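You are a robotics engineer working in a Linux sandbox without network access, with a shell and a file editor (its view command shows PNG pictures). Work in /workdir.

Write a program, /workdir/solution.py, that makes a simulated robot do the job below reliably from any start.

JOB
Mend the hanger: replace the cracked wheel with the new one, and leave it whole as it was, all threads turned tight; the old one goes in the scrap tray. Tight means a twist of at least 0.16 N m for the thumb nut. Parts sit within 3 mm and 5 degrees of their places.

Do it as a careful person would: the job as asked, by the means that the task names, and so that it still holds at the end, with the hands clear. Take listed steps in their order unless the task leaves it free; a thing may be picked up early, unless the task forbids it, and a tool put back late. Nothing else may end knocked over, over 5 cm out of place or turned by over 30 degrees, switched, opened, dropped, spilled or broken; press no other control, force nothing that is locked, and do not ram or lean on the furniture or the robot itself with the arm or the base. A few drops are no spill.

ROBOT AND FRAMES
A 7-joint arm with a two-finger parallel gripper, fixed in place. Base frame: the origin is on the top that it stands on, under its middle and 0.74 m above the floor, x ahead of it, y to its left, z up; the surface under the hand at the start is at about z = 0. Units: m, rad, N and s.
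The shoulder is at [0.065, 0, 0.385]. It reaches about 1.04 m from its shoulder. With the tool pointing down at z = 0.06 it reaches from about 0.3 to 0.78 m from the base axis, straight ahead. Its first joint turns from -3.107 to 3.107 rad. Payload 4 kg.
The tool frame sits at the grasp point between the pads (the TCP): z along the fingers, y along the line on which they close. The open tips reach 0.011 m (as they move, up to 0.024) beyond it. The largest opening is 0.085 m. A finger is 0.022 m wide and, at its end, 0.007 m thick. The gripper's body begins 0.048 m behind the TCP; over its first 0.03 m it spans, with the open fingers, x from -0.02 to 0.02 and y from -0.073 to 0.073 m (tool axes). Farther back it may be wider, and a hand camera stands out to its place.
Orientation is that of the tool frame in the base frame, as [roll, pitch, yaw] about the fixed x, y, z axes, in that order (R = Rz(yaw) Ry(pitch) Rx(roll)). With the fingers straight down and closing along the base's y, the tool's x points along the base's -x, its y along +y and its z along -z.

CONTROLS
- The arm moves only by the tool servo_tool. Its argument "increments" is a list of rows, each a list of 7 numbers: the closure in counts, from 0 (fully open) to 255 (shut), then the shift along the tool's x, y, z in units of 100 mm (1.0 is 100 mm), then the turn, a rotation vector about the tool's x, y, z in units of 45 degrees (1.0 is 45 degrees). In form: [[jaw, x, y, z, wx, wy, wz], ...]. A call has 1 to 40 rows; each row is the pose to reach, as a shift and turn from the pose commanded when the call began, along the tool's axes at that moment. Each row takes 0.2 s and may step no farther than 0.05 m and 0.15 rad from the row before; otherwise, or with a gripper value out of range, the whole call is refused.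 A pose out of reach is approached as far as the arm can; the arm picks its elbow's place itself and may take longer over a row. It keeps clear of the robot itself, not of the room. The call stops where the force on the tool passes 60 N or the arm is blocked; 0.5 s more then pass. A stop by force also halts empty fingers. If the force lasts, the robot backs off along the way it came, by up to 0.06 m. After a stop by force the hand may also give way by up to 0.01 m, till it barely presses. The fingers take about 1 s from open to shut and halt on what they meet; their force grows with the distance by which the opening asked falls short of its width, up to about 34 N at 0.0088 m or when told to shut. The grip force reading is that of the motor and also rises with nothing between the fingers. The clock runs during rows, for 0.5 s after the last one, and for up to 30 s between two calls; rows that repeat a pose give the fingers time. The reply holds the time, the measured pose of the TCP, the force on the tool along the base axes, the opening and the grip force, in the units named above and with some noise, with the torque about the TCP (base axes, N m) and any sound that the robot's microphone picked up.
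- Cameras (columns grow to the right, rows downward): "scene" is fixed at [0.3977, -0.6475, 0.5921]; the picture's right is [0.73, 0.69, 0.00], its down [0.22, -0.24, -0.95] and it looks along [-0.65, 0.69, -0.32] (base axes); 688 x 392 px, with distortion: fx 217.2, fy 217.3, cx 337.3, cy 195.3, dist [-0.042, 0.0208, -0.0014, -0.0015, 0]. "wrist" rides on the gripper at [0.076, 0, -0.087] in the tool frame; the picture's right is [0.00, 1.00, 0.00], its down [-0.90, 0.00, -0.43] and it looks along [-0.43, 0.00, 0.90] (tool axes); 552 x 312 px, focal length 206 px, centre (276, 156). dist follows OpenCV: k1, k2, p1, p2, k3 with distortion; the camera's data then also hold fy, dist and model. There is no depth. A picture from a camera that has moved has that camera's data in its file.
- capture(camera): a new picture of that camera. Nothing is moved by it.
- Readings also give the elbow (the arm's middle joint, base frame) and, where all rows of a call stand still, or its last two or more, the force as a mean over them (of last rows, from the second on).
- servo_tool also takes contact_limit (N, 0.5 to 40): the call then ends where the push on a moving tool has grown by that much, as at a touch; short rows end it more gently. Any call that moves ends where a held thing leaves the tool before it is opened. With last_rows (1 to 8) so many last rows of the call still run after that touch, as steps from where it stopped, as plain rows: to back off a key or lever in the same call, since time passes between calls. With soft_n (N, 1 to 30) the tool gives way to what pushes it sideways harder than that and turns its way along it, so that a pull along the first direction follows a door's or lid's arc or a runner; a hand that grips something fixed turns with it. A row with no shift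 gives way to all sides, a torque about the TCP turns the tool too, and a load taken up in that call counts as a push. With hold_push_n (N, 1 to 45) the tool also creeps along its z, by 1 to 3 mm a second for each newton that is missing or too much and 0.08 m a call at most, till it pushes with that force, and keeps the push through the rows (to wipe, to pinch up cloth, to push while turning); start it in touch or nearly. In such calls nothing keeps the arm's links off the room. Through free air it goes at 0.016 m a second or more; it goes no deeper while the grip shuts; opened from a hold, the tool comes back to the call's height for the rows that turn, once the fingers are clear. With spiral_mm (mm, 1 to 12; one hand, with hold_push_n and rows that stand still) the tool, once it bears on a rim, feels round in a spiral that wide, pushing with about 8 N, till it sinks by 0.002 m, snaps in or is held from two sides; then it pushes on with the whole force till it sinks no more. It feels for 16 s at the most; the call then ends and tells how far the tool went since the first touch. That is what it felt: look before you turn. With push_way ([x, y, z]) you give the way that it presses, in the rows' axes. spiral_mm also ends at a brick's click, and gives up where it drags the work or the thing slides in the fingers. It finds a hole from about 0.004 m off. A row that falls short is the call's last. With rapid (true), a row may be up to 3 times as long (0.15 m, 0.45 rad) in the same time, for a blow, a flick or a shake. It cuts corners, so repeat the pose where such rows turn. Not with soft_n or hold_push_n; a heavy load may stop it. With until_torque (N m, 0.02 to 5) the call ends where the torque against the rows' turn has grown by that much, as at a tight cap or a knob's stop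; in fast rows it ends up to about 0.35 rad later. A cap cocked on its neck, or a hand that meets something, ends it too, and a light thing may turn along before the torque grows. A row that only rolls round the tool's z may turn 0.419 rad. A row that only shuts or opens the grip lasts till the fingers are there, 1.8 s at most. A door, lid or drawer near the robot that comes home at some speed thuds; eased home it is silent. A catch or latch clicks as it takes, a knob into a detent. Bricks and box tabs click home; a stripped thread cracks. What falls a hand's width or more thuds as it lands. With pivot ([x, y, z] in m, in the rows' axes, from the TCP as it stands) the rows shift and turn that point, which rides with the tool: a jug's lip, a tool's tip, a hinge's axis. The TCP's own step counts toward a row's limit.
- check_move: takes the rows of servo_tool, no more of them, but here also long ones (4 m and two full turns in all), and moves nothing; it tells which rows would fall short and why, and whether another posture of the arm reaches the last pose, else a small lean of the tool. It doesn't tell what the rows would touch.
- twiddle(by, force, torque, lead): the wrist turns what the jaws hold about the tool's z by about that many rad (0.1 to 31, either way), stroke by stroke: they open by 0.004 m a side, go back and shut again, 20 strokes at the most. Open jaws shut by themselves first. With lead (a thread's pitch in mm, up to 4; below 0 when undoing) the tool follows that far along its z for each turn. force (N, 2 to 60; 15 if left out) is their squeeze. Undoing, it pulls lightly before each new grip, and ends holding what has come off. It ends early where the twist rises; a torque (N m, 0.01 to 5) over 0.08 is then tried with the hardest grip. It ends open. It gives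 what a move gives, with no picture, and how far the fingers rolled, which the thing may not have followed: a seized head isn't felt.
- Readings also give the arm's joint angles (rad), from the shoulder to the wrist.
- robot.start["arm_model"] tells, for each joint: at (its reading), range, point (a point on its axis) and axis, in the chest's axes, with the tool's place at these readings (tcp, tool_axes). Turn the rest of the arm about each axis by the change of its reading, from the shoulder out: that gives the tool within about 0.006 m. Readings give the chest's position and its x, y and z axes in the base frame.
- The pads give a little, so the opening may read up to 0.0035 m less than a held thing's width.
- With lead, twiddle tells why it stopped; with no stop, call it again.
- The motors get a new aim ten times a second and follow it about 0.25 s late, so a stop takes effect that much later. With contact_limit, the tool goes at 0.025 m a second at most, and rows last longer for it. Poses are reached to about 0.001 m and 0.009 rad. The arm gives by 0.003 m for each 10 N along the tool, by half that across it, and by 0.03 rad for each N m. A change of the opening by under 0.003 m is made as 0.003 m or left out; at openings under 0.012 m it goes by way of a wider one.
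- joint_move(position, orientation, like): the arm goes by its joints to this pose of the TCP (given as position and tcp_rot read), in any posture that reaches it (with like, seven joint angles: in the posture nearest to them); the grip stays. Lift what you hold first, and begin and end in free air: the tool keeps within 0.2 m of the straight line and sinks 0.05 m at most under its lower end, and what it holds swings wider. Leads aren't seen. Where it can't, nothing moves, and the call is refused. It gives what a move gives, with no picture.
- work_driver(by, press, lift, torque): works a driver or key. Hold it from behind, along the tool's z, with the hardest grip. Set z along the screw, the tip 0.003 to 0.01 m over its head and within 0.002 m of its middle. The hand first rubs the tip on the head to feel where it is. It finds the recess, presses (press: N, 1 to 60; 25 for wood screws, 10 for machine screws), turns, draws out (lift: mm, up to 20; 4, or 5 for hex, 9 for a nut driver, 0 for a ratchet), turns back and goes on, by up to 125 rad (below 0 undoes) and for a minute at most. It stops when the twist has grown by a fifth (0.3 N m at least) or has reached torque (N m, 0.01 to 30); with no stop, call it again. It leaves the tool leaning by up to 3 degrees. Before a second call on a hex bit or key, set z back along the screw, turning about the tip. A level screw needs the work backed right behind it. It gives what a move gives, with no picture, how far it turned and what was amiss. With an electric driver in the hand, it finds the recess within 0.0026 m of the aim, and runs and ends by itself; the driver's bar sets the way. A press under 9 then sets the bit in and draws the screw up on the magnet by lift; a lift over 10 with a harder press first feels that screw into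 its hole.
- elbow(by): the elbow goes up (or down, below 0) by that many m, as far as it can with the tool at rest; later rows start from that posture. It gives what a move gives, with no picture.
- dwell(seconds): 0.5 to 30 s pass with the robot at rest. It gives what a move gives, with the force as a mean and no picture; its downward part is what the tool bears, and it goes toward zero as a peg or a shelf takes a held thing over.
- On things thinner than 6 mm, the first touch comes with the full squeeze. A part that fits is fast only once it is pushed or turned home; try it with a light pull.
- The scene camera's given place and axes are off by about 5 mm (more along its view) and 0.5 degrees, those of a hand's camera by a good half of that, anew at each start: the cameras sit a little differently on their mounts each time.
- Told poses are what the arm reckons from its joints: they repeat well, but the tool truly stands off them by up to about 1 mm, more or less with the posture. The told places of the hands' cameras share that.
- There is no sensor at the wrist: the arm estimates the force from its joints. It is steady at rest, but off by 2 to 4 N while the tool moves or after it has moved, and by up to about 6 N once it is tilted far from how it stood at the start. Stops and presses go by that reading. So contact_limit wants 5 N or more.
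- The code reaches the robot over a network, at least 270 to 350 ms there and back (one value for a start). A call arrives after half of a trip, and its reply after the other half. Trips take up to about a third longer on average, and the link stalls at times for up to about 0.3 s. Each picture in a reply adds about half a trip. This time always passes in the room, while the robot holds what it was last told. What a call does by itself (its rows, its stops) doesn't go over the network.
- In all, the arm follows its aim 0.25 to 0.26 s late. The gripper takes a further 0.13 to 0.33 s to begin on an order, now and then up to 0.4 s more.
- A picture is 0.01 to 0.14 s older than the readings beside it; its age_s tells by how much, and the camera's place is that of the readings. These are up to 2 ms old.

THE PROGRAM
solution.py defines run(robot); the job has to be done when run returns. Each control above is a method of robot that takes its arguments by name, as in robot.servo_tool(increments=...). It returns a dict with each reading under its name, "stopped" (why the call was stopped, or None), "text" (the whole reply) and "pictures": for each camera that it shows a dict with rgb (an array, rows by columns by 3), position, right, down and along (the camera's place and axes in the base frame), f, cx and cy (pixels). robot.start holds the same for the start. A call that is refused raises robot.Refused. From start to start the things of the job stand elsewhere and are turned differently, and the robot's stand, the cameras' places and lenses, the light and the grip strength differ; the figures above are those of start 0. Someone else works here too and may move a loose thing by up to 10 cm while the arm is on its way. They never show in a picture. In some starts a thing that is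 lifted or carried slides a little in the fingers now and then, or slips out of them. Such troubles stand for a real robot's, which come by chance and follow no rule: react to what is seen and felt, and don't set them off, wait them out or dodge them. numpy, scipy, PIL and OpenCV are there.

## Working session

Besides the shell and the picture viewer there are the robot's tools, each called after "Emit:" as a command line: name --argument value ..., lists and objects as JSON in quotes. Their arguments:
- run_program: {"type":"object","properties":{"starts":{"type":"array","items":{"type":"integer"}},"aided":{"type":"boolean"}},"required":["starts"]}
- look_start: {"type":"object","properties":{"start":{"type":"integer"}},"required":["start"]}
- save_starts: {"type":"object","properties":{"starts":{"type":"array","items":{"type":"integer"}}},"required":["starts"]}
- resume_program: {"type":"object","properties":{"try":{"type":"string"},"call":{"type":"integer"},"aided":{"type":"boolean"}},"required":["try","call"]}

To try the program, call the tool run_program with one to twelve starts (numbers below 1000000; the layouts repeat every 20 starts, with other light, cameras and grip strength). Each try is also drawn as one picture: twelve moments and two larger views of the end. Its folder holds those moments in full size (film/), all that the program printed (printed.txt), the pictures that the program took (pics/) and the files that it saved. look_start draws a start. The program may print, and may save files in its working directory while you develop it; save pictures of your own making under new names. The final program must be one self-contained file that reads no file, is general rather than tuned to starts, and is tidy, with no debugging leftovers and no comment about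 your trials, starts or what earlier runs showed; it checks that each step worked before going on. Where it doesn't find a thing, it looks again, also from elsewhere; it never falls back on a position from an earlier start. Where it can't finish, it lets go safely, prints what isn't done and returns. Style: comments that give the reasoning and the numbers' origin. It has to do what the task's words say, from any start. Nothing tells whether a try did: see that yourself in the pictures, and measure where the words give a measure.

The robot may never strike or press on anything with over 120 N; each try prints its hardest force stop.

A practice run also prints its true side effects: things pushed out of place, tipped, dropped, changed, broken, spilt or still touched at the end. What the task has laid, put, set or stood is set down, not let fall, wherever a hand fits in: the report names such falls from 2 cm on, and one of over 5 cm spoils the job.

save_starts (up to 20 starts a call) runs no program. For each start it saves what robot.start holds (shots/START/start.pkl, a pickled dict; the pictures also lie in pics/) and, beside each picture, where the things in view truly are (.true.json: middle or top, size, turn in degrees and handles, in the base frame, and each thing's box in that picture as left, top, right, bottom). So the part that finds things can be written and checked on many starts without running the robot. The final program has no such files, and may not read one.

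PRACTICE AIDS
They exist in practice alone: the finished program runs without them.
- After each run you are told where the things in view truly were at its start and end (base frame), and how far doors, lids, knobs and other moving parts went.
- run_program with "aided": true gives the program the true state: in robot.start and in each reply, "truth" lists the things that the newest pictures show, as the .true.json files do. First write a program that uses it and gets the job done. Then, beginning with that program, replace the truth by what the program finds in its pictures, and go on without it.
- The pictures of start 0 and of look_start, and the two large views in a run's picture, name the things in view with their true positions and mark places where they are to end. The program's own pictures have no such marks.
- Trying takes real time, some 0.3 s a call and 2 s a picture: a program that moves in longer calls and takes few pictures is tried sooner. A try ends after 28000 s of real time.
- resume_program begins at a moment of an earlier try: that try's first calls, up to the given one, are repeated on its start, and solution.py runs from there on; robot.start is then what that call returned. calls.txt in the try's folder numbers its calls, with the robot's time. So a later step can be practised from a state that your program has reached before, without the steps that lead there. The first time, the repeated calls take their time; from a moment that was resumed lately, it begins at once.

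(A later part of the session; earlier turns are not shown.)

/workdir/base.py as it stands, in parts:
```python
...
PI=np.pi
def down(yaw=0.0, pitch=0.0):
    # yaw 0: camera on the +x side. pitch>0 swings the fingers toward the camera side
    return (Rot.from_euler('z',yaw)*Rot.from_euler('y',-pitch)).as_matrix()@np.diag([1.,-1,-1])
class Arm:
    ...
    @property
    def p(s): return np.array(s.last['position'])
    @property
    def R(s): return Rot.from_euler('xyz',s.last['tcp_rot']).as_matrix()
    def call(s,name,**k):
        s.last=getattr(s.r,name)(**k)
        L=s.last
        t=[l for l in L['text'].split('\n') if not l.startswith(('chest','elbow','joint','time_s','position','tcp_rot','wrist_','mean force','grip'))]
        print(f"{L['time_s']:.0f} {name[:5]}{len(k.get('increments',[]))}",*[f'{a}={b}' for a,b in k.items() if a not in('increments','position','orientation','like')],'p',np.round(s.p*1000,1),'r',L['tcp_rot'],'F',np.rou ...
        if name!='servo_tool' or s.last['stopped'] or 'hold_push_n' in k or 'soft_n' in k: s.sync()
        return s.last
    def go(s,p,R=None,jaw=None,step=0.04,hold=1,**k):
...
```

Emit:
run_program --starts '[100,101,102,103,104,105,106,107,108,110,118,119]' --aided true

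```text
start 100: the program ran to its end; ended at 54 s after 35 calls; force stops 0; side effects: dh wheel1 is still touched; picture: runs/011_start100/film.png
truly, at the start (base frame, m): wheel middle [0.245, 0.24, 0.039], turned 0.0 degrees; wheel middle [0.494, 0.278, 0.009], turned -136.0 degrees; hanger cover plate middle [0.3, 0.24, 0.063], turned 0.0 degrees; thumb nut middle [0.245, 0.24, 0.074], turned 0.0 degrees; thumb nut middle [0.355, 0.24, 0.074], turned 0.0 degrees; cracked wheel middle [0.355, 0.24, 0.039], turned 0.0 degrees; scrap top [0.641, 0.258, 0.004], turned -15.0 degrees; scrap tray middle [0.641, 0.258, 0.018], turned -15.0 degrees; leaflet middle [0.407, 0.537, 0.133], turned 2.0 degrees
truly, at the end (base frame, m): wheel middle [0.245, 0.24, 0.039], turned 0.0 degrees; wheel middle [0.4, 0.1, 0.106], turned -136.0 degrees; hanger cover plate middle [0.3, 0.24, 0.063], turned 0.0 degrees; thumb nut middle [0.245, 0.24, 0.074], turned 0.0 degrees; thumb nut middle [0.355, 0.24, 0.074], turned 0.0 degrees; cracked wheel middle [0.355, 0.24, 0.039], turned 0.0 degrees; scrap top [0.641, 0.258, 0.004], turned -15.0 degrees; scrap tray middle [0.641, 0.258, 0.018], turned -15.0 degrees; leaflet middle [0.407, 0.537, 0.133], turned 2.0 degrees
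REST [0.04 0.35 0.  ] every row is in reach
held0 rel [ 0. -0. 14.] 0 0.0539 43; held1 rel [-0.  0. 14.] 0 0.0539 43; held2 rel [ 1. -0. 13.] 0 0.0539 43; held3 rel [ 1.  1. 14.] 0 0.0539 43; held4 rel [ 1. -0. 14.] 0 0.0539 43;

start 101: the program ran to its end; ended at 62 s after 35 calls; force stops 0; side effects: dh wheel1 is still touched; picture: runs/011_start101/film.png
truly, at the start (base frame, m): wheel middle [0.445, 0.24, 0.039], turned 0.0 degrees; wheel middle [0.694, 0.136, 0.009], turned -18.0 degrees; hanger cover plate middle [0.5, 0.24, 0.063], turned 0.0 degrees; thumb nut middle [0.445, 0.24, 0.074], turned 0.0 degrees; thumb nut middle [0.555, 0.24, 0.074], turned 0.0 degrees; cracked wheel middle [0.555, 0.24, 0.039], turned 0.0 degrees; scrap top [0.815, 0.323, 0.004], turned -11.0 degrees
truly, at the end (base frame, m): wheel middle [0.445, 0.24, 0.039], turned 0.0 degrees; wheel middle [0.6, 0.099, 0.107], turned -18.0 degrees; hanger cover plate middle [0.5, 0.24, 0.063], turned 0.0 degrees; thumb nut middle [0.445, 0.24, 0.074], turned 0.0 degrees; thumb nut middle [0.555, 0.24, 0.074], turned 0.0 degrees; cracked wheel middle [0.555, 0.24, 0.039], turned 0.0 degrees; scrap top [0.815, 0.323, 0.004], turned -11.0 degrees; scrap tray middle [0.815, 0.323, 0.018], turned -11.0 degrees
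REST [0.24 0.35 0.  ] every row is in reach
held0 rel [ 0.  0. 13.] 0 0.0551 35; held1 rel [ 1.  0. 14.] 0 0.0551 35; held2 rel [-0.  1. 13.] 0 0.0551 35; held3 rel [ 1.  2. 14.] 0 0.0551 36; held4 rel [-0.  0. 13.] 0 0.0551 35;

start 102: the program ran to its end; ended at 53 s after 35 calls; force stops 0; side effects: dh wheel1 is still touched; picture: runs/011_start102/film.png
truly, at the start (base frame, m): wheel middle [0.395, 0.09, 0.039], turned 0.0 degrees; wheel middle [0.673, 0.175, 0.009], turned 144.0 degrees; hanger cover plate middle [0.45, 0.09, 0.063], turned 0.0 degrees; thumb nut middle [0.395, 0.09, 0.074], turned 0.0 degrees; thumb nut middle [0.505, 0.09, 0.074], turned 0.0 degrees; cracked wheel middle [0.505, 0.09, 0.039], turned 0.0 degrees; scrap top [0.701, 0.003, 0.004], turned -20.0 degrees; scrap tray middle [0.701, 0.003, 0.018], turned -20.0 degrees; leaflet middle [0.468, 0.374, 0.133], turned 2.0 degrees
truly, at the end (base frame, m): wheel middle [0.395, 0.09, 0.039], turned 0.0 degrees; wheel middle [0.55, -0.051, 0.106], turned 144.0 degrees; hanger cover plate middle [0.45, 0.09, 0.063], turned 0.0 degrees; thumb nut middle [0.395, 0.09, 0.074], turned 0.0 degrees; thumb nut middle [0.505, 0.09, 0.074], turned 0.0 degrees; cracked wheel middle [0.505, 0.09, 0.039], turned 0.0 degrees; scrap top [0.701, 0.003, 0.004], turned -20.0 degrees; scrap tray middle [0.701, 0.003, 0.018], turned -20.0 degrees; leaflet middle [0.468, 0.374, 0.133], turned 2.0 degrees
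REST [0.19 0.2  0.  ] every row is in reach
held0 rel [ 0.  1. 13.] 0 0.0542 38; held1 rel [ 0.  1. 14.] 0 0.0542 37; held2 rel [-0.  1. 13.] 0 0.0542 38; held3 rel [ 0.  1. 13.] 0 0.0542 37; held4 rel [ 0.  1. 14.] 0 0.0542 37;

start 103: the program ran to its end; ended at 53 s after 35 calls; force stops 0; side effects: dh wheel1 is still touched; picture: runs/011_start103/film.png
truly, at the start (base frame, m): wheel middle [0.395, 0.29, 0.039], turned 0.0 degrees; wheel middle [0.674, 0.304, 0.009], turned 47.0 degrees; hanger cover plate middle [0.45, 0.29, 0.063], turned 0.0 degrees; thumb nut middle [0.395, 0.29, 0.074], turned 0.0 degrees; thumb nut middle [0.505, 0.29, 0.074], turned 0.0 degrees; cracked wheel middle [0.505, 0.29, 0.039], turned 0.0 degrees; scrap top [0.805, 0.369, 0.004], turned -4.0 degrees; leaflet middle [0.432, 0.591, 0.133], turned 4.0 degrees; plate rest middle [0.19, 0.4, 0.01], turned 0.0 degrees
truly, at the end (base frame, m): wheel middle [0.395, 0.29, 0.039], turned 0.0 degrees; wheel middle [0.55, 0.15, 0.106], turned 47.0 degrees; hanger cover plate middle [0.45, 0.29, 0.063], turned 0.0 degrees; thumb nut middle [0.395, 0.29, 0.074], turned 0.0 degrees; thumb nut middle [0.505, 0.29, 0.074], turned 0.0 degrees; cracked wheel middle [0.505, 0.29, 0.039], turned 0.0 degrees; scrap top [0.805, 0.369, 0.004], turned -4.0 degrees; scrap tray middle [0.805, 0.369, 0.018], turned -4.0 degrees; leaflet middle [0.432, 0.591, 0.133], turned 4.0 degrees
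REST [0.19 0.4  0.  ] every row is in reach
held0 rel [-0. -0. 13.] 0 0.0544 37; held1 rel [-0.  0. 14.] 0 0.0544 38; held2 rel [ 1. -0. 14.] 0 0.0544 37; held3 rel [ 0.  0. 13.] 0 0.0544 38; held4 rel [ 0. -0. 14.] 0 0.0544 37;

start 104: the program ran to its end; ended at 53 s after 35 calls; force stops 0; side effects: dh wheel1 is still touched; picture: runs/011_start104/film.png
truly, at the start (base frame, m): wheel middle [0.345, 0.14, 0.039], turned 0.0 degrees; wheel middle [0.642, 0.021, 0.009], turned -148.0 degrees; hanger cover plate middle [0.4, 0.14, 0.063], turned 0.0 degrees; thumb nut middle [0.345, 0.14, 0.074], turned 0.0 degrees; thumb nut middle [0.455, 0.14, 0.074], turned 0.0 degrees; cracked wheel middle [0.455, 0.14, 0.039], turned 0.0 degrees; scrap top [0.656, 0.209, 0.004], turned -17.0 degrees
truly, at the end (base frame, m): wheel middle [0.345, 0.14, 0.039], turned 0.0 degrees; wheel middle [0.501, -0.001, 0.106], turned -148.0 degrees; hanger cover plate middle [0.4, 0.14, 0.063], turned 0.0 degrees; thumb nut middle [0.345, 0.14, 0.074], turned 0.0 degrees; thumb nut middle [0.455, 0.14, 0.074], turned 0.0 degrees; cracked wheel middle [0.455, 0.14, 0.039], turned 0.0 degrees; scrap top [0.656, 0.209, 0.004], turned -17.0 degrees; scrap tray middle [0.656, 0.209, 0.018], turned -17.0 degrees
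REST [0.14 0.25 0.  ] every row is in reach
held0 rel [ 0. -0. 14.] 0 0.0552 37; held1 rel [ 1.  1. 15.] 0 0.0552 38; held2 rel [ 1.  0. 14.] 0 0.0552 38; held3 rel [ 0.  0. 14.] 0 0.0552 38; held4 rel [ 1.  0. 14.] 0 0.0552 38;

start 105: the program ran to its end; ended at 52 s after 35 calls; force stops 0; side effects: dh wheel1 is still touched; picture: runs/011_start105/film.png
truly, at the start (base frame, m): wheel middle [0.395, 0.14, 0.039], turned 0.0 degrees; wheel middle [0.604, 0.132, 0.009], turned -23.0 degrees; hanger cover plate middle [0.45, 0.14, 0.063], turned 0.0 degrees; thumb nut middle [0.395, 0.14, 0.074], turned 0.0 degrees; thumb nut middle [0.505, 0.14, 0.074], turned 0.0 degrees; cracked wheel middle [0.505, 0.14, 0.039], turned 0.0 degrees; scrap top [0.761, 0.172, 0.004], turned 39.0 degrees; leaflet middle [0.465, 0.456, 0.133], turned -5.0 degrees
truly, at the end (base frame, m): wheel middle [0.395, 0.14, 0.039], turned 0.0 degrees; wheel middle [0.55, 0.0, 0.106], turned -24.0 degrees; hanger cover plate middle [0.45, 0.14, 0.063], turned 0.0 degrees; thumb nut middle [0.395, 0.14, 0.074], turned 0.0 degrees; thumb nut middle [0.505, 0.14, 0.074], turned 0.0 degrees; cracked wheel middle [0.505, 0.14, 0.039], turned 0.0 degrees; scrap top [0.761, 0.172, 0.004], turned 39.0 degrees; scrap tray middle [0.761, 0.172, 0.018], turned 39.0 degrees
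REST [0.19 0.25 0.  ] every row is in reach
held0 rel [ 0. -0. 13.] 0 0.0547 38; held1 rel [ 0.  0. 13.] 0 0.0547 39; held2 rel [-0.  0. 13.] 0 0.0547 38; held3 rel [-0.  0. 13.] 0 0.0547 38; held4 rel [ 0.  0. 14.] 0 0.0547 38;

start 106: the program ran to its end; ended at 59 s after 35 calls; force stops 0; side effects: dh wheel1 is still touched; picture: runs/011_start106/film.png
truly, at the start (base frame, m): wheel middle [0.445, 0.19, 0.039], turned 0.0 degrees; wheel middle [0.612, 0.046, 0.009], turned 126.0 degrees; hanger cover plate middle [0.5, 0.19, 0.063], turned 0.0 degrees; thumb nut middle [0.445, 0.19, 0.074], turned 0.0 degrees; thumb nut middle [0.555, 0.19, 0.074], turned 0.0 degrees; cracked wheel middle [0.555, 0.19, 0.039], turned 0.0 degrees; scrap top [0.808, 0.236, 0.004], turned 137.0 degrees
truly, at the end (base frame, m): wheel middle [0.445, 0.19, 0.039], turned 0.0 degrees; wheel middle [0.6, 0.05, 0.106], turned 126.0 degrees; hanger cover plate middle [0.5, 0.19, 0.063], turned 0.0 degrees; thumb nut middle [0.445, 0.19, 0.074], turned 0.0 degrees; thumb nut middle [0.555, 0.19, 0.074], turned 0.0 degrees; cracked wheel middle [0.555, 0.19, 0.039], turned 0.0 degrees; scrap top [0.808, 0.236, 0.004], turned 137.0 degrees; scrap tray middle [0.808, 0.236, 0.018], turned 137.0 degrees; leaflet middle [0.544, 0.472, 0.133], turned 5.0 degrees
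REST [0.24 0.3  0.  ] every row is in reach
held0 rel [-0. -0. 14.] 0 0.0553 38; held1 rel [ 0.  0. 14.] 0 0.0553 39; held2 rel [ 0. -0. 13.] 0 0.0553 38; held3 rel [ 0.  0. 14.] 0 0.0553 38; held4 rel [ 0. -0. 14.] 0 0.0553 39;

start 107: the program ran to its end; ended at 59 s after 35 calls; force stops 0; side effects: dh wheel1 is still touched; picture: runs/011_start107/film.png
truly, at the start (base frame, m): wheel middle [0.395, 0.14, 0.039], turned 0.0 degrees; wheel middle [0.635, 0.182, 0.009], turned -122.0 degrees; hanger cover plate middle [0.45, 0.14, 0.063], turned 0.0 degrees; thumb nut middle [0.395, 0.14, 0.074], turned 0.0 degrees; thumb nut middle [0.505, 0.14, 0.074], turned 0.0 degrees; cracked wheel middle [0.505, 0.14, 0.039], turned 0.0 degrees; scrap top [0.767, 0.159, 0.004], turned -8.0 degrees
truly, at the end (base frame, m): wheel middle [0.395, 0.14, 0.039], turned 0.0 degrees; wheel middle [0.549, 0.0, 0.106], turned -121.0 degrees; hanger cover plate middle [0.45, 0.14, 0.063], turned 0.0 degrees; thumb nut middle [0.395, 0.14, 0.074], turned 0.0 degrees; thumb nut middle [0.505, 0.14, 0.074], turned 0.0 degrees; cracked wheel middle [0.505, 0.14, 0.039], turned 0.0 degrees; scrap tray middle [0.767, 0.159, 0.018], turned -8.0 degrees; leaflet middle [0.501, 0.435, 0.133], turned 3.0 degrees
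REST [0.19 0.25 0.  ] every row is in reach
held0 rel [ 0.  0. 13.] 0 0.0539 43; held1 rel [-0.  1. 13.] 0 0.0539 44; held2 rel [-1. -0. 13.] 0 0.0539 44; held3 rel [-1.  0. 14.] 0 0.0539 44; held4 rel [-1.  0. 14.] 0 0.0539 44;

start 108: the program ran to its end; ended at 51 s after 35 calls; force stops 0; side effects: dh wheel1 is still touched; picture: runs/011_start108/film.png
truly, at the start (base frame, m): wheel middle [0.295, 0.24, 0.039], turned 0.0 degrees; wheel middle [0.541, 0.161, 0.009], turned -53.0 degrees; hanger cover plate middle [0.35, 0.24, 0.063], turned 0.0 degrees; thumb nut middle [0.295, 0.24, 0.074], turned 0.0 degrees; thumb nut middle [0.405, 0.24, 0.074], turned 0.0 degrees; cracked wheel middle [0.405, 0.24, 0.039], turned 0.0 degrees; scrap top [0.598, 0.315, 0.004], turned 177.0 degrees; leaflet middle [0.346, 0.559, 0.133], turned 4.0 degrees; plate rest middle [0.09, 0.35, 0.01], turned 0.0 degrees
truly, at the end (base frame, m): wheel middle [0.295, 0.24, 0.039], turned 0.0 degrees; wheel middle [0.45, 0.1, 0.107], turned -54.0 degrees; hanger cover plate middle [0.35, 0.24, 0.063], turned 0.0 degrees; thumb nut middle [0.295, 0.24, 0.074], turned 0.0 degrees; thumb nut middle [0.405, 0.24, 0.074], turned 0.0 degrees; cracked wheel middle [0.405, 0.24, 0.039], turned 0.0 degrees; scrap top [0.598, 0.315, 0.004], turned 177.0 degrees; scrap tray middle [0.598, 0.315, 0.018], turned 177.0 degrees
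REST [0.09 0.35 0.  ] every row is in reach
held0 rel [ 1.  0. 14.] 0 0.054 39; held1 rel [-0.  0. 14.] 0 0.054 39; held2 rel [ 1.  0. 14.] 0 0.054 40; held3 rel [ 0.  1. 14.] 0 0.054 39; held4 rel [-0.  0. 13.] 0 0.054 40;

start 110: the program ran to its end; ended at 54 s after 35 calls; force stops 0; side effects: dh wheel1 is still touched; picture: runs/011_start110/film.png
truly, at the start (base frame, m): wheel middle [0.245, 0.19, 0.039], turned 0.0 degrees; wheel middle [0.478, 0.069, 0.009], turned 66.0 degrees; hanger cover plate middle [0.3, 0.19, 0.063], turned 0.0 degrees; thumb nut middle [0.245, 0.19, 0.074], turned 0.0 degrees; thumb nut middle [0.355, 0.19, 0.074], turned 0.0 degrees; cracked wheel middle [0.355, 0.19, 0.039], turned 0.0 degrees; scrap top [0.597, 0.282, 0.004], turned 121.0 degrees; leaflet middle [0.243, 0.465, 0.133], turned 4.0 degrees; plate rest middle [0.04, 0.3, 0.01], turned 0.0 degrees
truly, at the end (base frame, m): wheel middle [0.245, 0.19, 0.039], turned 0.0 degrees; wheel middle [0.4, 0.05, 0.106], turned 65.0 degrees; hanger cover plate middle [0.3, 0.19, 0.063], turned 0.0 degrees; thumb nut middle [0.245, 0.19, 0.074], turned 0.0 degrees; thumb nut middle [0.355, 0.19, 0.074], turned 0.0 degrees; cracked wheel middle [0.355, 0.19, 0.039], turned 0.0 degrees; scrap top [0.597, 0.282, 0.004], turned 121.0 degrees; scrap tray middle [0.597, 0.282, 0.018], turned 121.0 degrees; leaflet middle [0.243, 0.465, 0.133], turned 4.0 degrees
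REST [0.04 0.3  0.  ] every row is in reach
held0 rel [-0.  0. 14.] 0 0.0547 38; held1 rel [-0. -1. 14.] 0 0.0547 39; held2 rel [ 0. -0. 14.] 0 0.0547 38; held3 rel [ 0.  1. 14.] 0 0.0547 39; held4 rel [ 0.  0. 13.] 0 0.0547 38;

start 118: the program ran to its end; ended at 55 s after 35 calls; force stops 0; side effects: dh wheel1 is still touched; picture: runs/011_start118/film.png
truly, at the start (base frame, m): wheel middle [0.295, 0.14, 0.039], turned 0.0 degrees; wheel middle [0.58, 0.105, 0.009], turned 175.0 degrees; hanger cover plate middle [0.35, 0.14, 0.063], turned 0.0 degrees; thumb nut middle [0.295, 0.14, 0.074], turned 0.0 degrees; thumb nut middle [0.405, 0.14, 0.074], turned 0.0 degrees; cracked wheel middle [0.405, 0.14, 0.039], turned 0.0 degrees; scrap top [0.7, 0.215, 0.004], turned -2.0 degrees; leaflet middle [0.245, 0.419, 0.133], turned 6.0 degrees; plate rest middle [0.09, 0.25, 0.01], turned 0.0 degrees
truly, at the end (base frame, m): wheel middle [0.295, 0.14, 0.039], turned 0.0 degrees; wheel middle [0.45, -0.001, 0.103], turned 176.0 degrees; hanger cover plate middle [0.35, 0.14, 0.063], turned 0.0 degrees; thumb nut middle [0.295, 0.14, 0.074], turned 0.0 degrees; thumb nut middle [0.405, 0.14, 0.074], turned 0.0 degrees; cracked wheel middle [0.405, 0.14, 0.039], turned 0.0 degrees; scrap top [0.7, 0.215, 0.004], turned -2.0 degrees; scrap tray middle [0.7, 0.215, 0.018], turned -2.0 degrees
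REST [0.09 0.25 0.  ] would fall short: row 2 (row 2: the arm would meet the robot's body; short by 0.08 m and 0.0 rad; no clear posture reaches the last pose from here)
held0 rel [ 1. -0. 13.] 0 0.0536 41; held1 rel [ 1.  1. 13.] 0 0.0536 41; held2 rel [ 1.  0. 17.] 0 0.0533 41; held3 rel [ 0.  0. 17.] 0 0.0533 41; held4 rel [ 0.  0. 17.] 0 0.0533 41;

start 119: the program ran to its end; ended at 58 s after 35 calls; force stops 0; side effects: dh wheel1 is still touched; picture: runs/011_start119/film.png
truly, at the start (base frame, m): wheel middle [0.445, 0.19, 0.039], turned 0.0 degrees; wheel middle [0.806, 0.131, 0.009], turned 49.0 degrees; hanger cover plate middle [0.5, 0.19, 0.063], turned 0.0 degrees; thumb nut middle [0.445, 0.19, 0.074], turned 0.0 degrees; thumb nut middle [0.555, 0.19, 0.074], turned 0.0 degrees; cracked wheel middle [0.555, 0.19, 0.039], turned 0.0 degrees; scrap top [0.75, 0.271, 0.004], turned -3.0 degrees
truly, at the end (base frame, m): wheel middle [0.445, 0.19, 0.039], turned 0.0 degrees; wheel middle [0.602, 0.05, 0.104], turned 49.0 degrees; hanger cover plate middle [0.5, 0.19, 0.063], turned 0.0 degrees; thumb nut middle [0.445, 0.19, 0.074], turned 0.0 degrees; thumb nut middle [0.555, 0.19, 0.074], turned 0.0 degrees; cracked wheel middle [0.555, 0.19, 0.039], turned 0.0 degrees; scrap top [0.75, 0.271, 0.004], turned -3.0 degrees; scrap tray middle [0.75, 0.271, 0.018], turned -3.0 degrees
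REST [0.24 0.3  0.  ] every row is in reach
held0 rel [-1.  0. 16.] 0 0.0543 40; held1 rel [-0. -0. 16.] 0 0.0543 40; held2 rel [-0. -0. 16.] 0 0.0543 40; held3 rel [-1.  0. 16.] 0 0.0543 40; held4 rel [-1. -0. 16.] 0 0.0543 40;
```

```bash
cd /workdir; ls runs
```

```text
002_start1
003_start1
004_start1
005_start1
006_start1
007_start1
008_start1
009_start1
010_start1
011_start100
011_start101
011_start102
011_start103
011_start104
011_start105
011_start106
011_start107
011_start108
011_start110
011_start118
011_start119
```

```bash
cd /workdir; cat > show.py <<'E'
import pickle,cv2,numpy as np,glob,sys
def grid(ims,cols,out):
    ims=list(ims)
    while len(ims)%cols: ims.append(ims[0]*0)
    cv2.imwrite(out,np.vstack([np.hstack(ims[r:r+cols]) for r in range(0,len(ims),cols)]))
def bgr(r,t=''):
    im=r['pictures']['wrist']['rgb'][:,:,::-1].copy(); cv2.putText(im,t,(5,15),0,0.5,(0,255,0),1); return im
E
python3 - <<'E'
from show import *
D=sorted(glob.glob('runs/011*/log.pkl'))
L=[pickle.load(open(d,'rb')) for d in D]
grid([bgr(l[0],d[5:17]) for l,d in zip(L,D)],3,'view/a.png')
grid([bgr(r,r['tag']) for r in L[-2][1:13]],3,'view/b.png')
E
```

```text
(no output)
```

View /workdir/view/a.png

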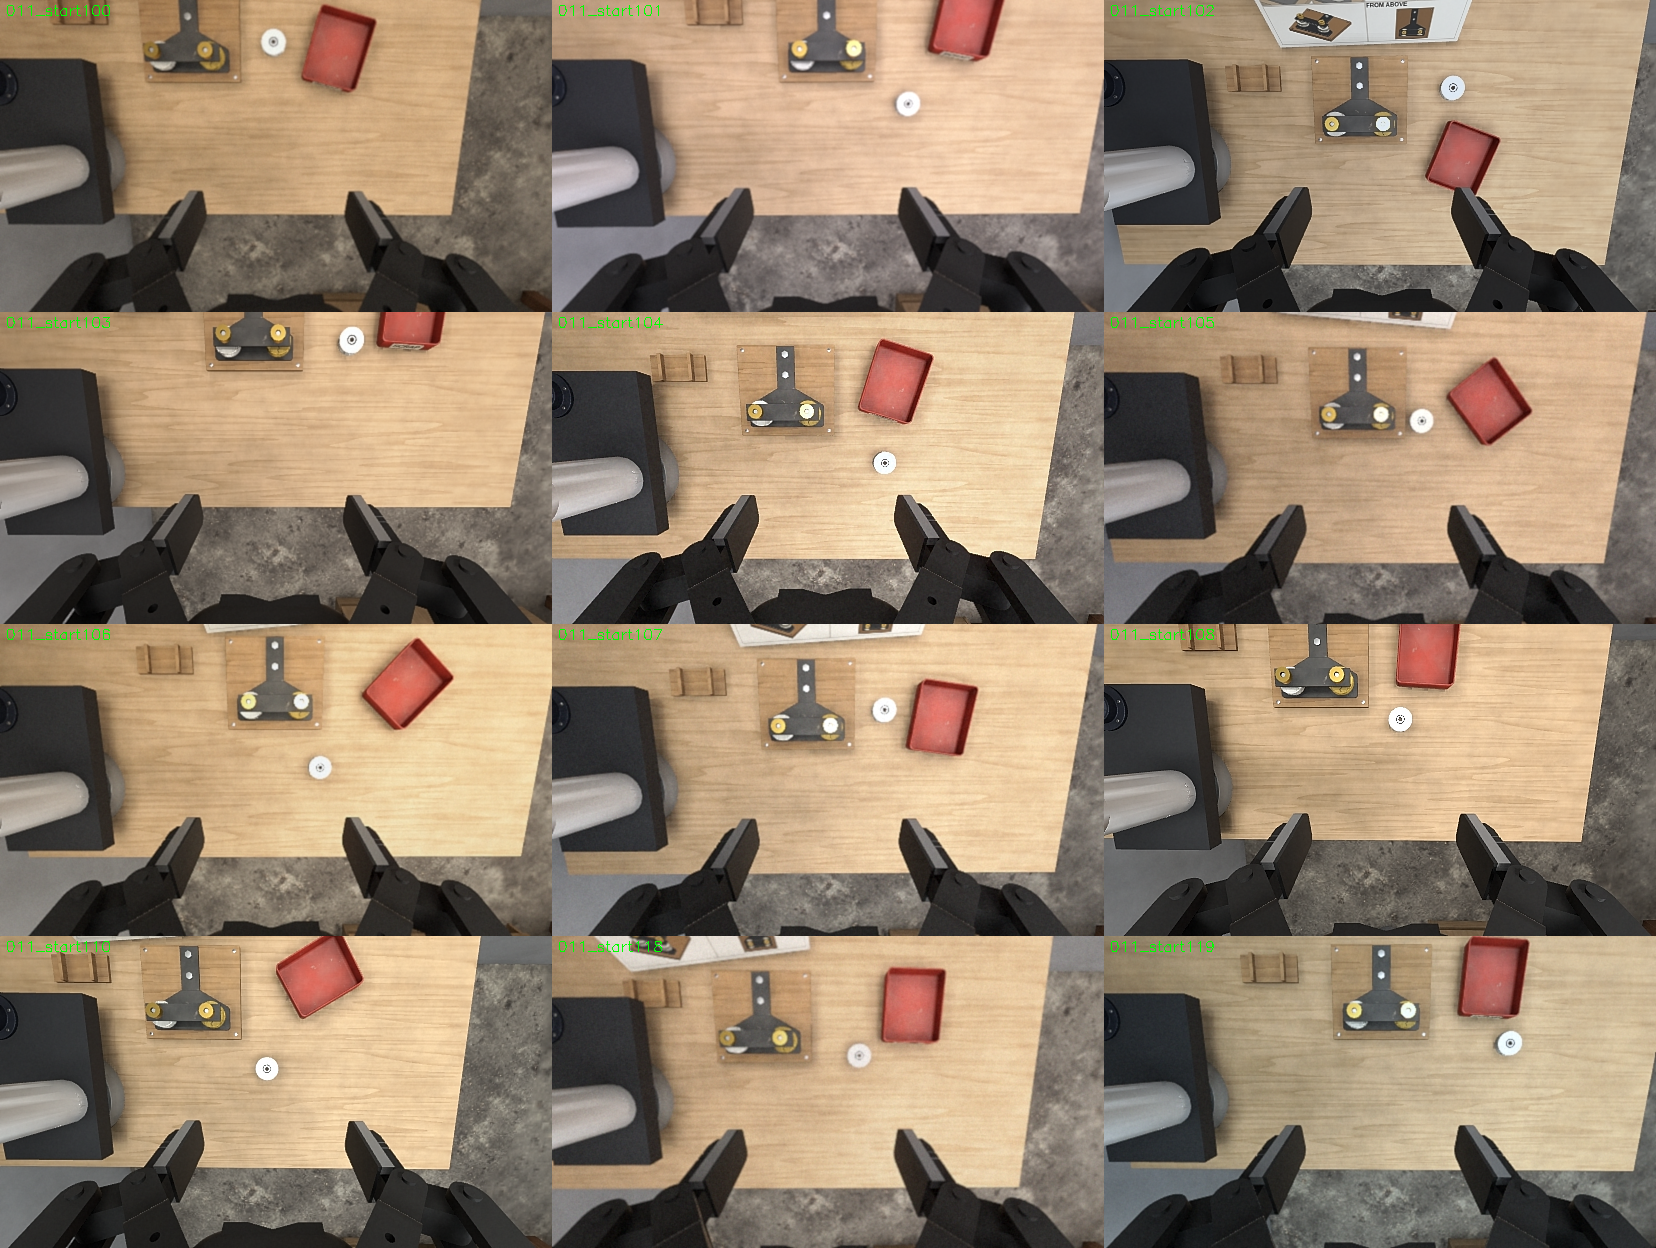

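View /workdir/view/b.png

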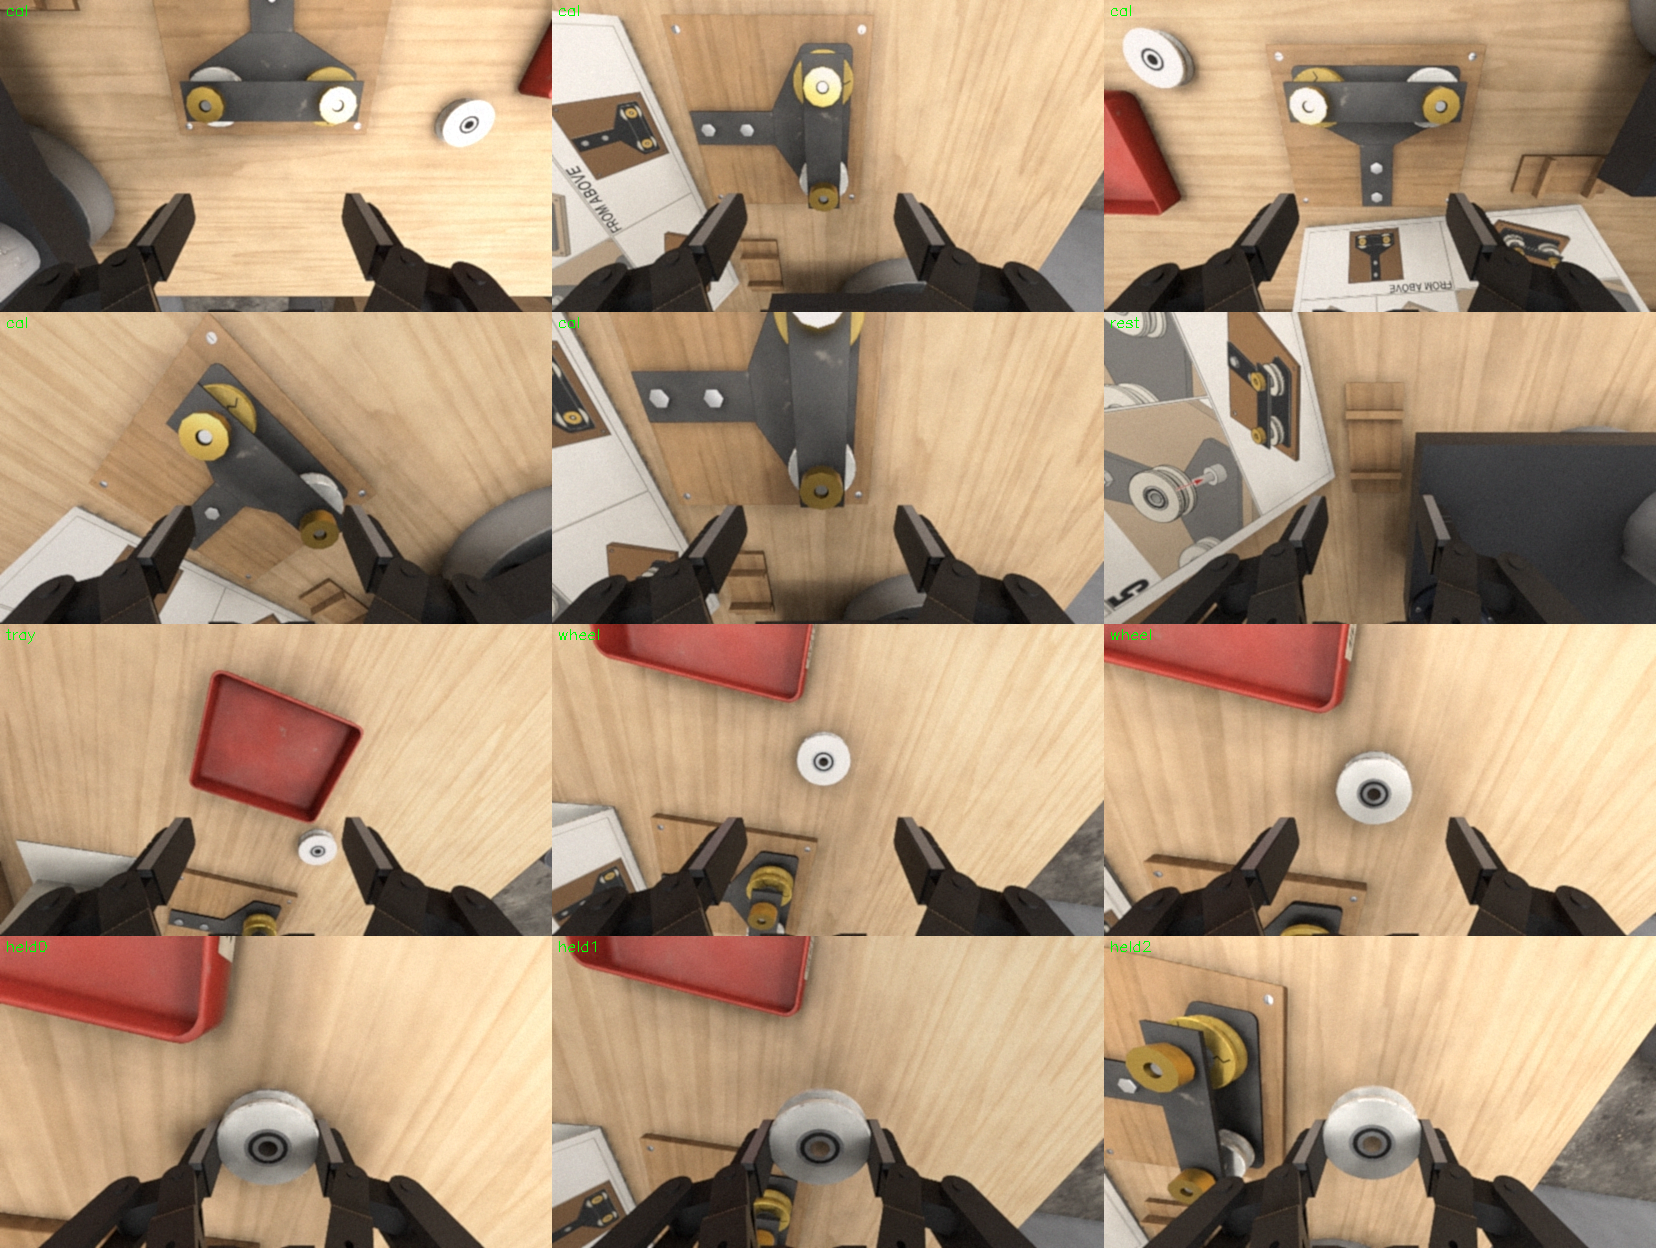

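```bash
cd /workdir; python3 - <<'E'
from show import *
def ortho(p,c,half,z,res):
    xs=np.arange(-half[0],half[0],res); ys=np.arange(half[1],-half[1],-res)
    X,Y=np.meshgrid(xs+c[0],ys+c[1]); P=np.stack([X,Y,X*0+z],-1)-p['position']
    d=P@p['along']; u=p['cx']+p['f']*(P@p['right'])/d-0.5; v=p['cy']+p['f']*(P@p['down'])/d-0.5
    im=cv2.remap(p['rgb'][:,:,::-1].copy(),u.astype('f4'),v.astype('f4'),cv2.INTER_CUBIC)
    for x in np.arange(-0.12,0.121,0.02):
        i=int(round((x+half[0])/res)); im[::6,i]=(255,0,0); cv2.putText(im,f'{x*1000:.0f}',(i-8,12),0,0.4,(0,0,255),1)
    for y in np.arange(-0.12,0.121,0.02):
        i=int(round((half[1]-y)/res)); im[i,::6]=(255,0,0); cv2.putText(im,f'{(y+0.055)*1000:.0f}',(0,i),0,0.4,(0,0,255),1)
    return im
L=pickle.load(open('runs/011_start104/log.pkl','rb')); H=np.array([0.4,0.14])
grid([ortho(L[i]['pictures']['wrist'],H+[0,0.055],(0.13,0.13),0.018,0.0003) for i in(2,3)],2,'view/a.png')
E
```

```text
(no output)
```

View /workdir/view/a.png

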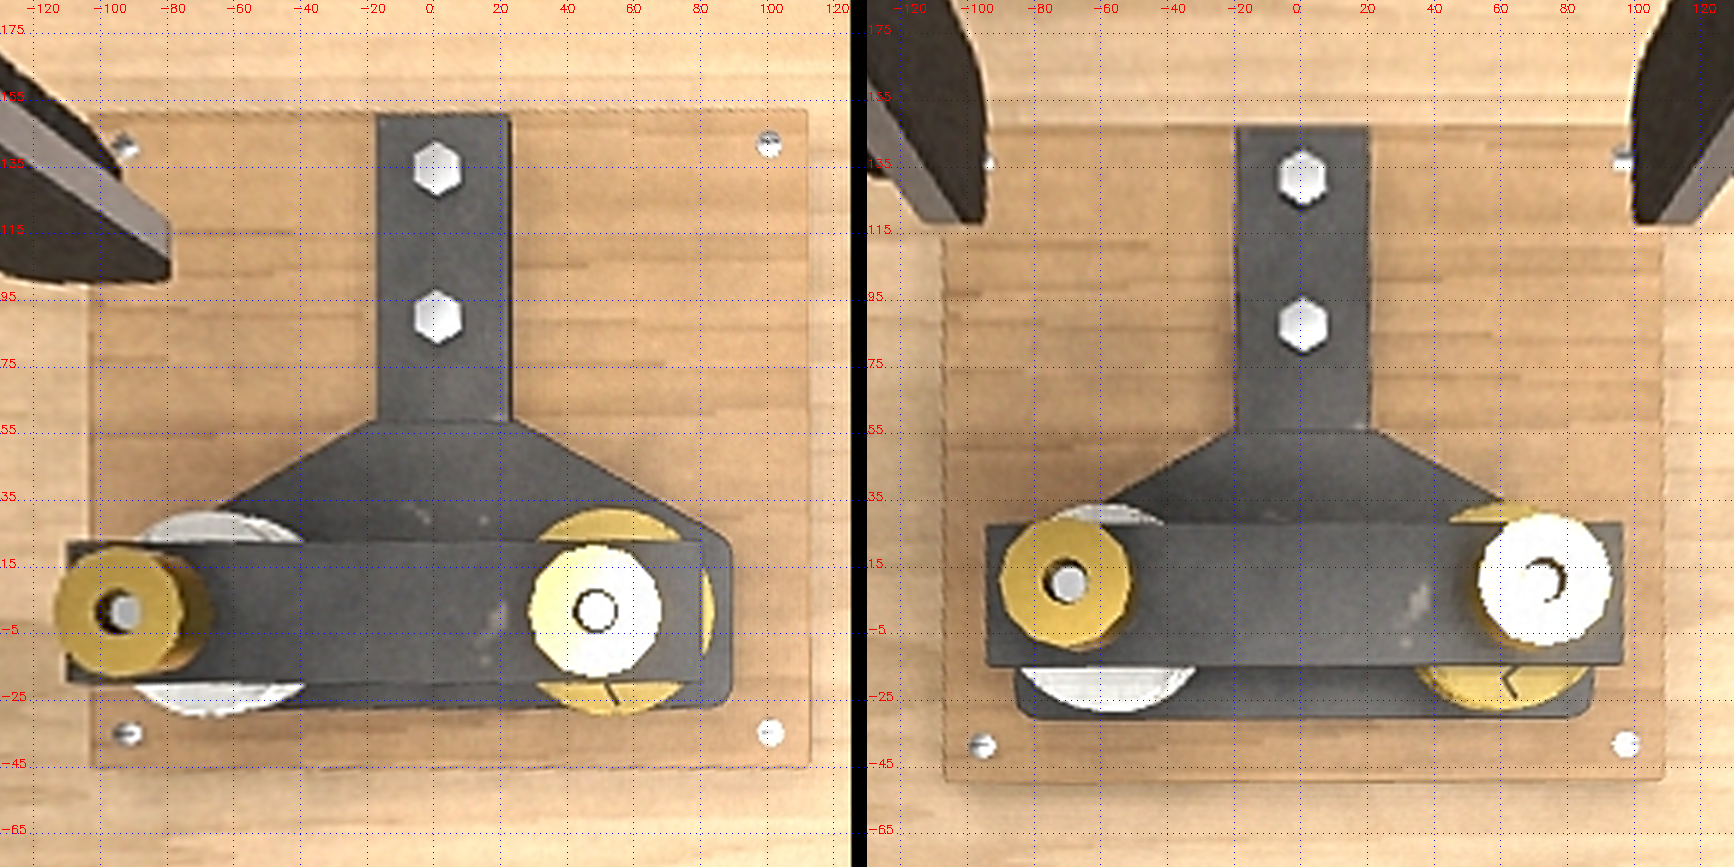

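```bash
cd /workdir; cat base.py > solution.py; cat >> solution.py <<'E'
def run(robot):
    import builtins
    a=Arm(robot); Z=np.array([0,0,1.]); say=builtins.print
    out=open('full.txt','w'); builtins.print=lambda *x,**k: say(*x,file=out,**k)
    seen={}
    def note(r,tag=''):
        for t in r['truth']:
            c=np.array(t.get('centre',t.get('top'))); n=t['name']
            if n=='wheel' and abs(c[2]-0.039)<0.002 and n in ('wheel',) and 'hanger cover plate' in seen and np.hypot(*(c-seen['hanger cover plate'])[:2])<0.06: n='old'
            if n in seen and n in('wheel','scrap') and np.linalg.norm(seen[n]-c)>0.003 and tag=='free': say('MOVED',a.last['time_s'],n,seen[n],c)
            seen[n]=c; seen[n+'tilt']=t.get('tilt')
    def shot(tag,mode='free'):
        r=a.shot(); r['tag']=tag; note(r,mode)
    a.go([*a.p[:2],max(a.p[2],0.37)])
    P=np.array([0.5,0.15,0.44]); R=down(PI/2,0.3)
    a.call('joint_move',position=list(P),orientation=[float(x) for x in Rot.from_matrix(R).as_euler('xyz')],like=[0.3,0.3,0,1.4,0,1.3,1.3]); a.cp=P; a.cR=R
    shot('over',''); note(a.log[-1])
    H=seen['hanger cover plate']*[1,1,0]
    a.go(H+[0,0.02,0.16],down(PI/2)); shot('cal')
    a.go(H+[0.0,0.02,0.16],down(0)); shot('cal')
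    a.go(H+[0,0.03,0.16],down(-PI/2)); shot('cal')
    a.go(H+[0.055,0,0.13],down(0)); shot('cal')
    a.go(H+[-0.055,0,0.13],down(0)); shot('cal')
    def lean(p):
        r=np.hypot(p[0]-0.06,p[1]); return down(0,np.arcsin(np.clip((r-0.68)/0.31,0,0.8)))
    T=seen['scrap']; R=lean(T); a.go(T-R[:,2]*0.16,R); shot('tray')
    for k in range(9):
        W=seen['wheel']; R=lean(W); a.go(W-R[:,2]*0.12,R,jaw=20); shot('wheel')
        W=seen['wheel']; a.go(W-R[:,2]*0.06,R); note(a.last,'free')
        W=seen['wheel']; g=W-R[:,2]*0.0135+Z*0.011*np.hypot(*R[:2,2]); a.go(g,step=0.015); a.go(g,jaw=255,hold=0); note(a.last)
        rel=a.R.T@(seen['wheel']-a.p); D=np.array([0.45+0.1*(k%2),H[1]-0.2,0])
        ok=True
        for i,q in enumerate([g+Z*0.09,D+[0.1,0.05,0.12],D+[-0.05,0.05,0.12],D+Z*0.12,D+Z*(g[2]+0.001)]):
            a.go(q,step=0.03); note(a.last); r2=a.R.T@(seen['wheel']-a.p)
            if np.linalg.norm(r2-rel)>0.0022 or a.last['stopped']:
                say('k',k,'leg',i,'t',a.last['time_s'],'d',np.round((r2-rel)*1000),'tilt',seen['wheeltilt'],'w',a.last['grip_width'],a.last['stopped'],[l for l in a.last['text'].split('\n') if 'sound' in l]); rel=r2; shot('slid','')
                if a.last['grip_width']<0.04: a.call('dwell',seconds=2); shot('fell',''); say('fell to',seen['wheel'],seen['wheeltilt'],'hand',a.p); break
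        a.go(a.cp,jaw=20,hold=0); a.go([*a.cp[:2],0.12]); note(a.last)
    pickle.dump(a.log,open('log.pkl','wb'))
E
```

```text
(no output)
```

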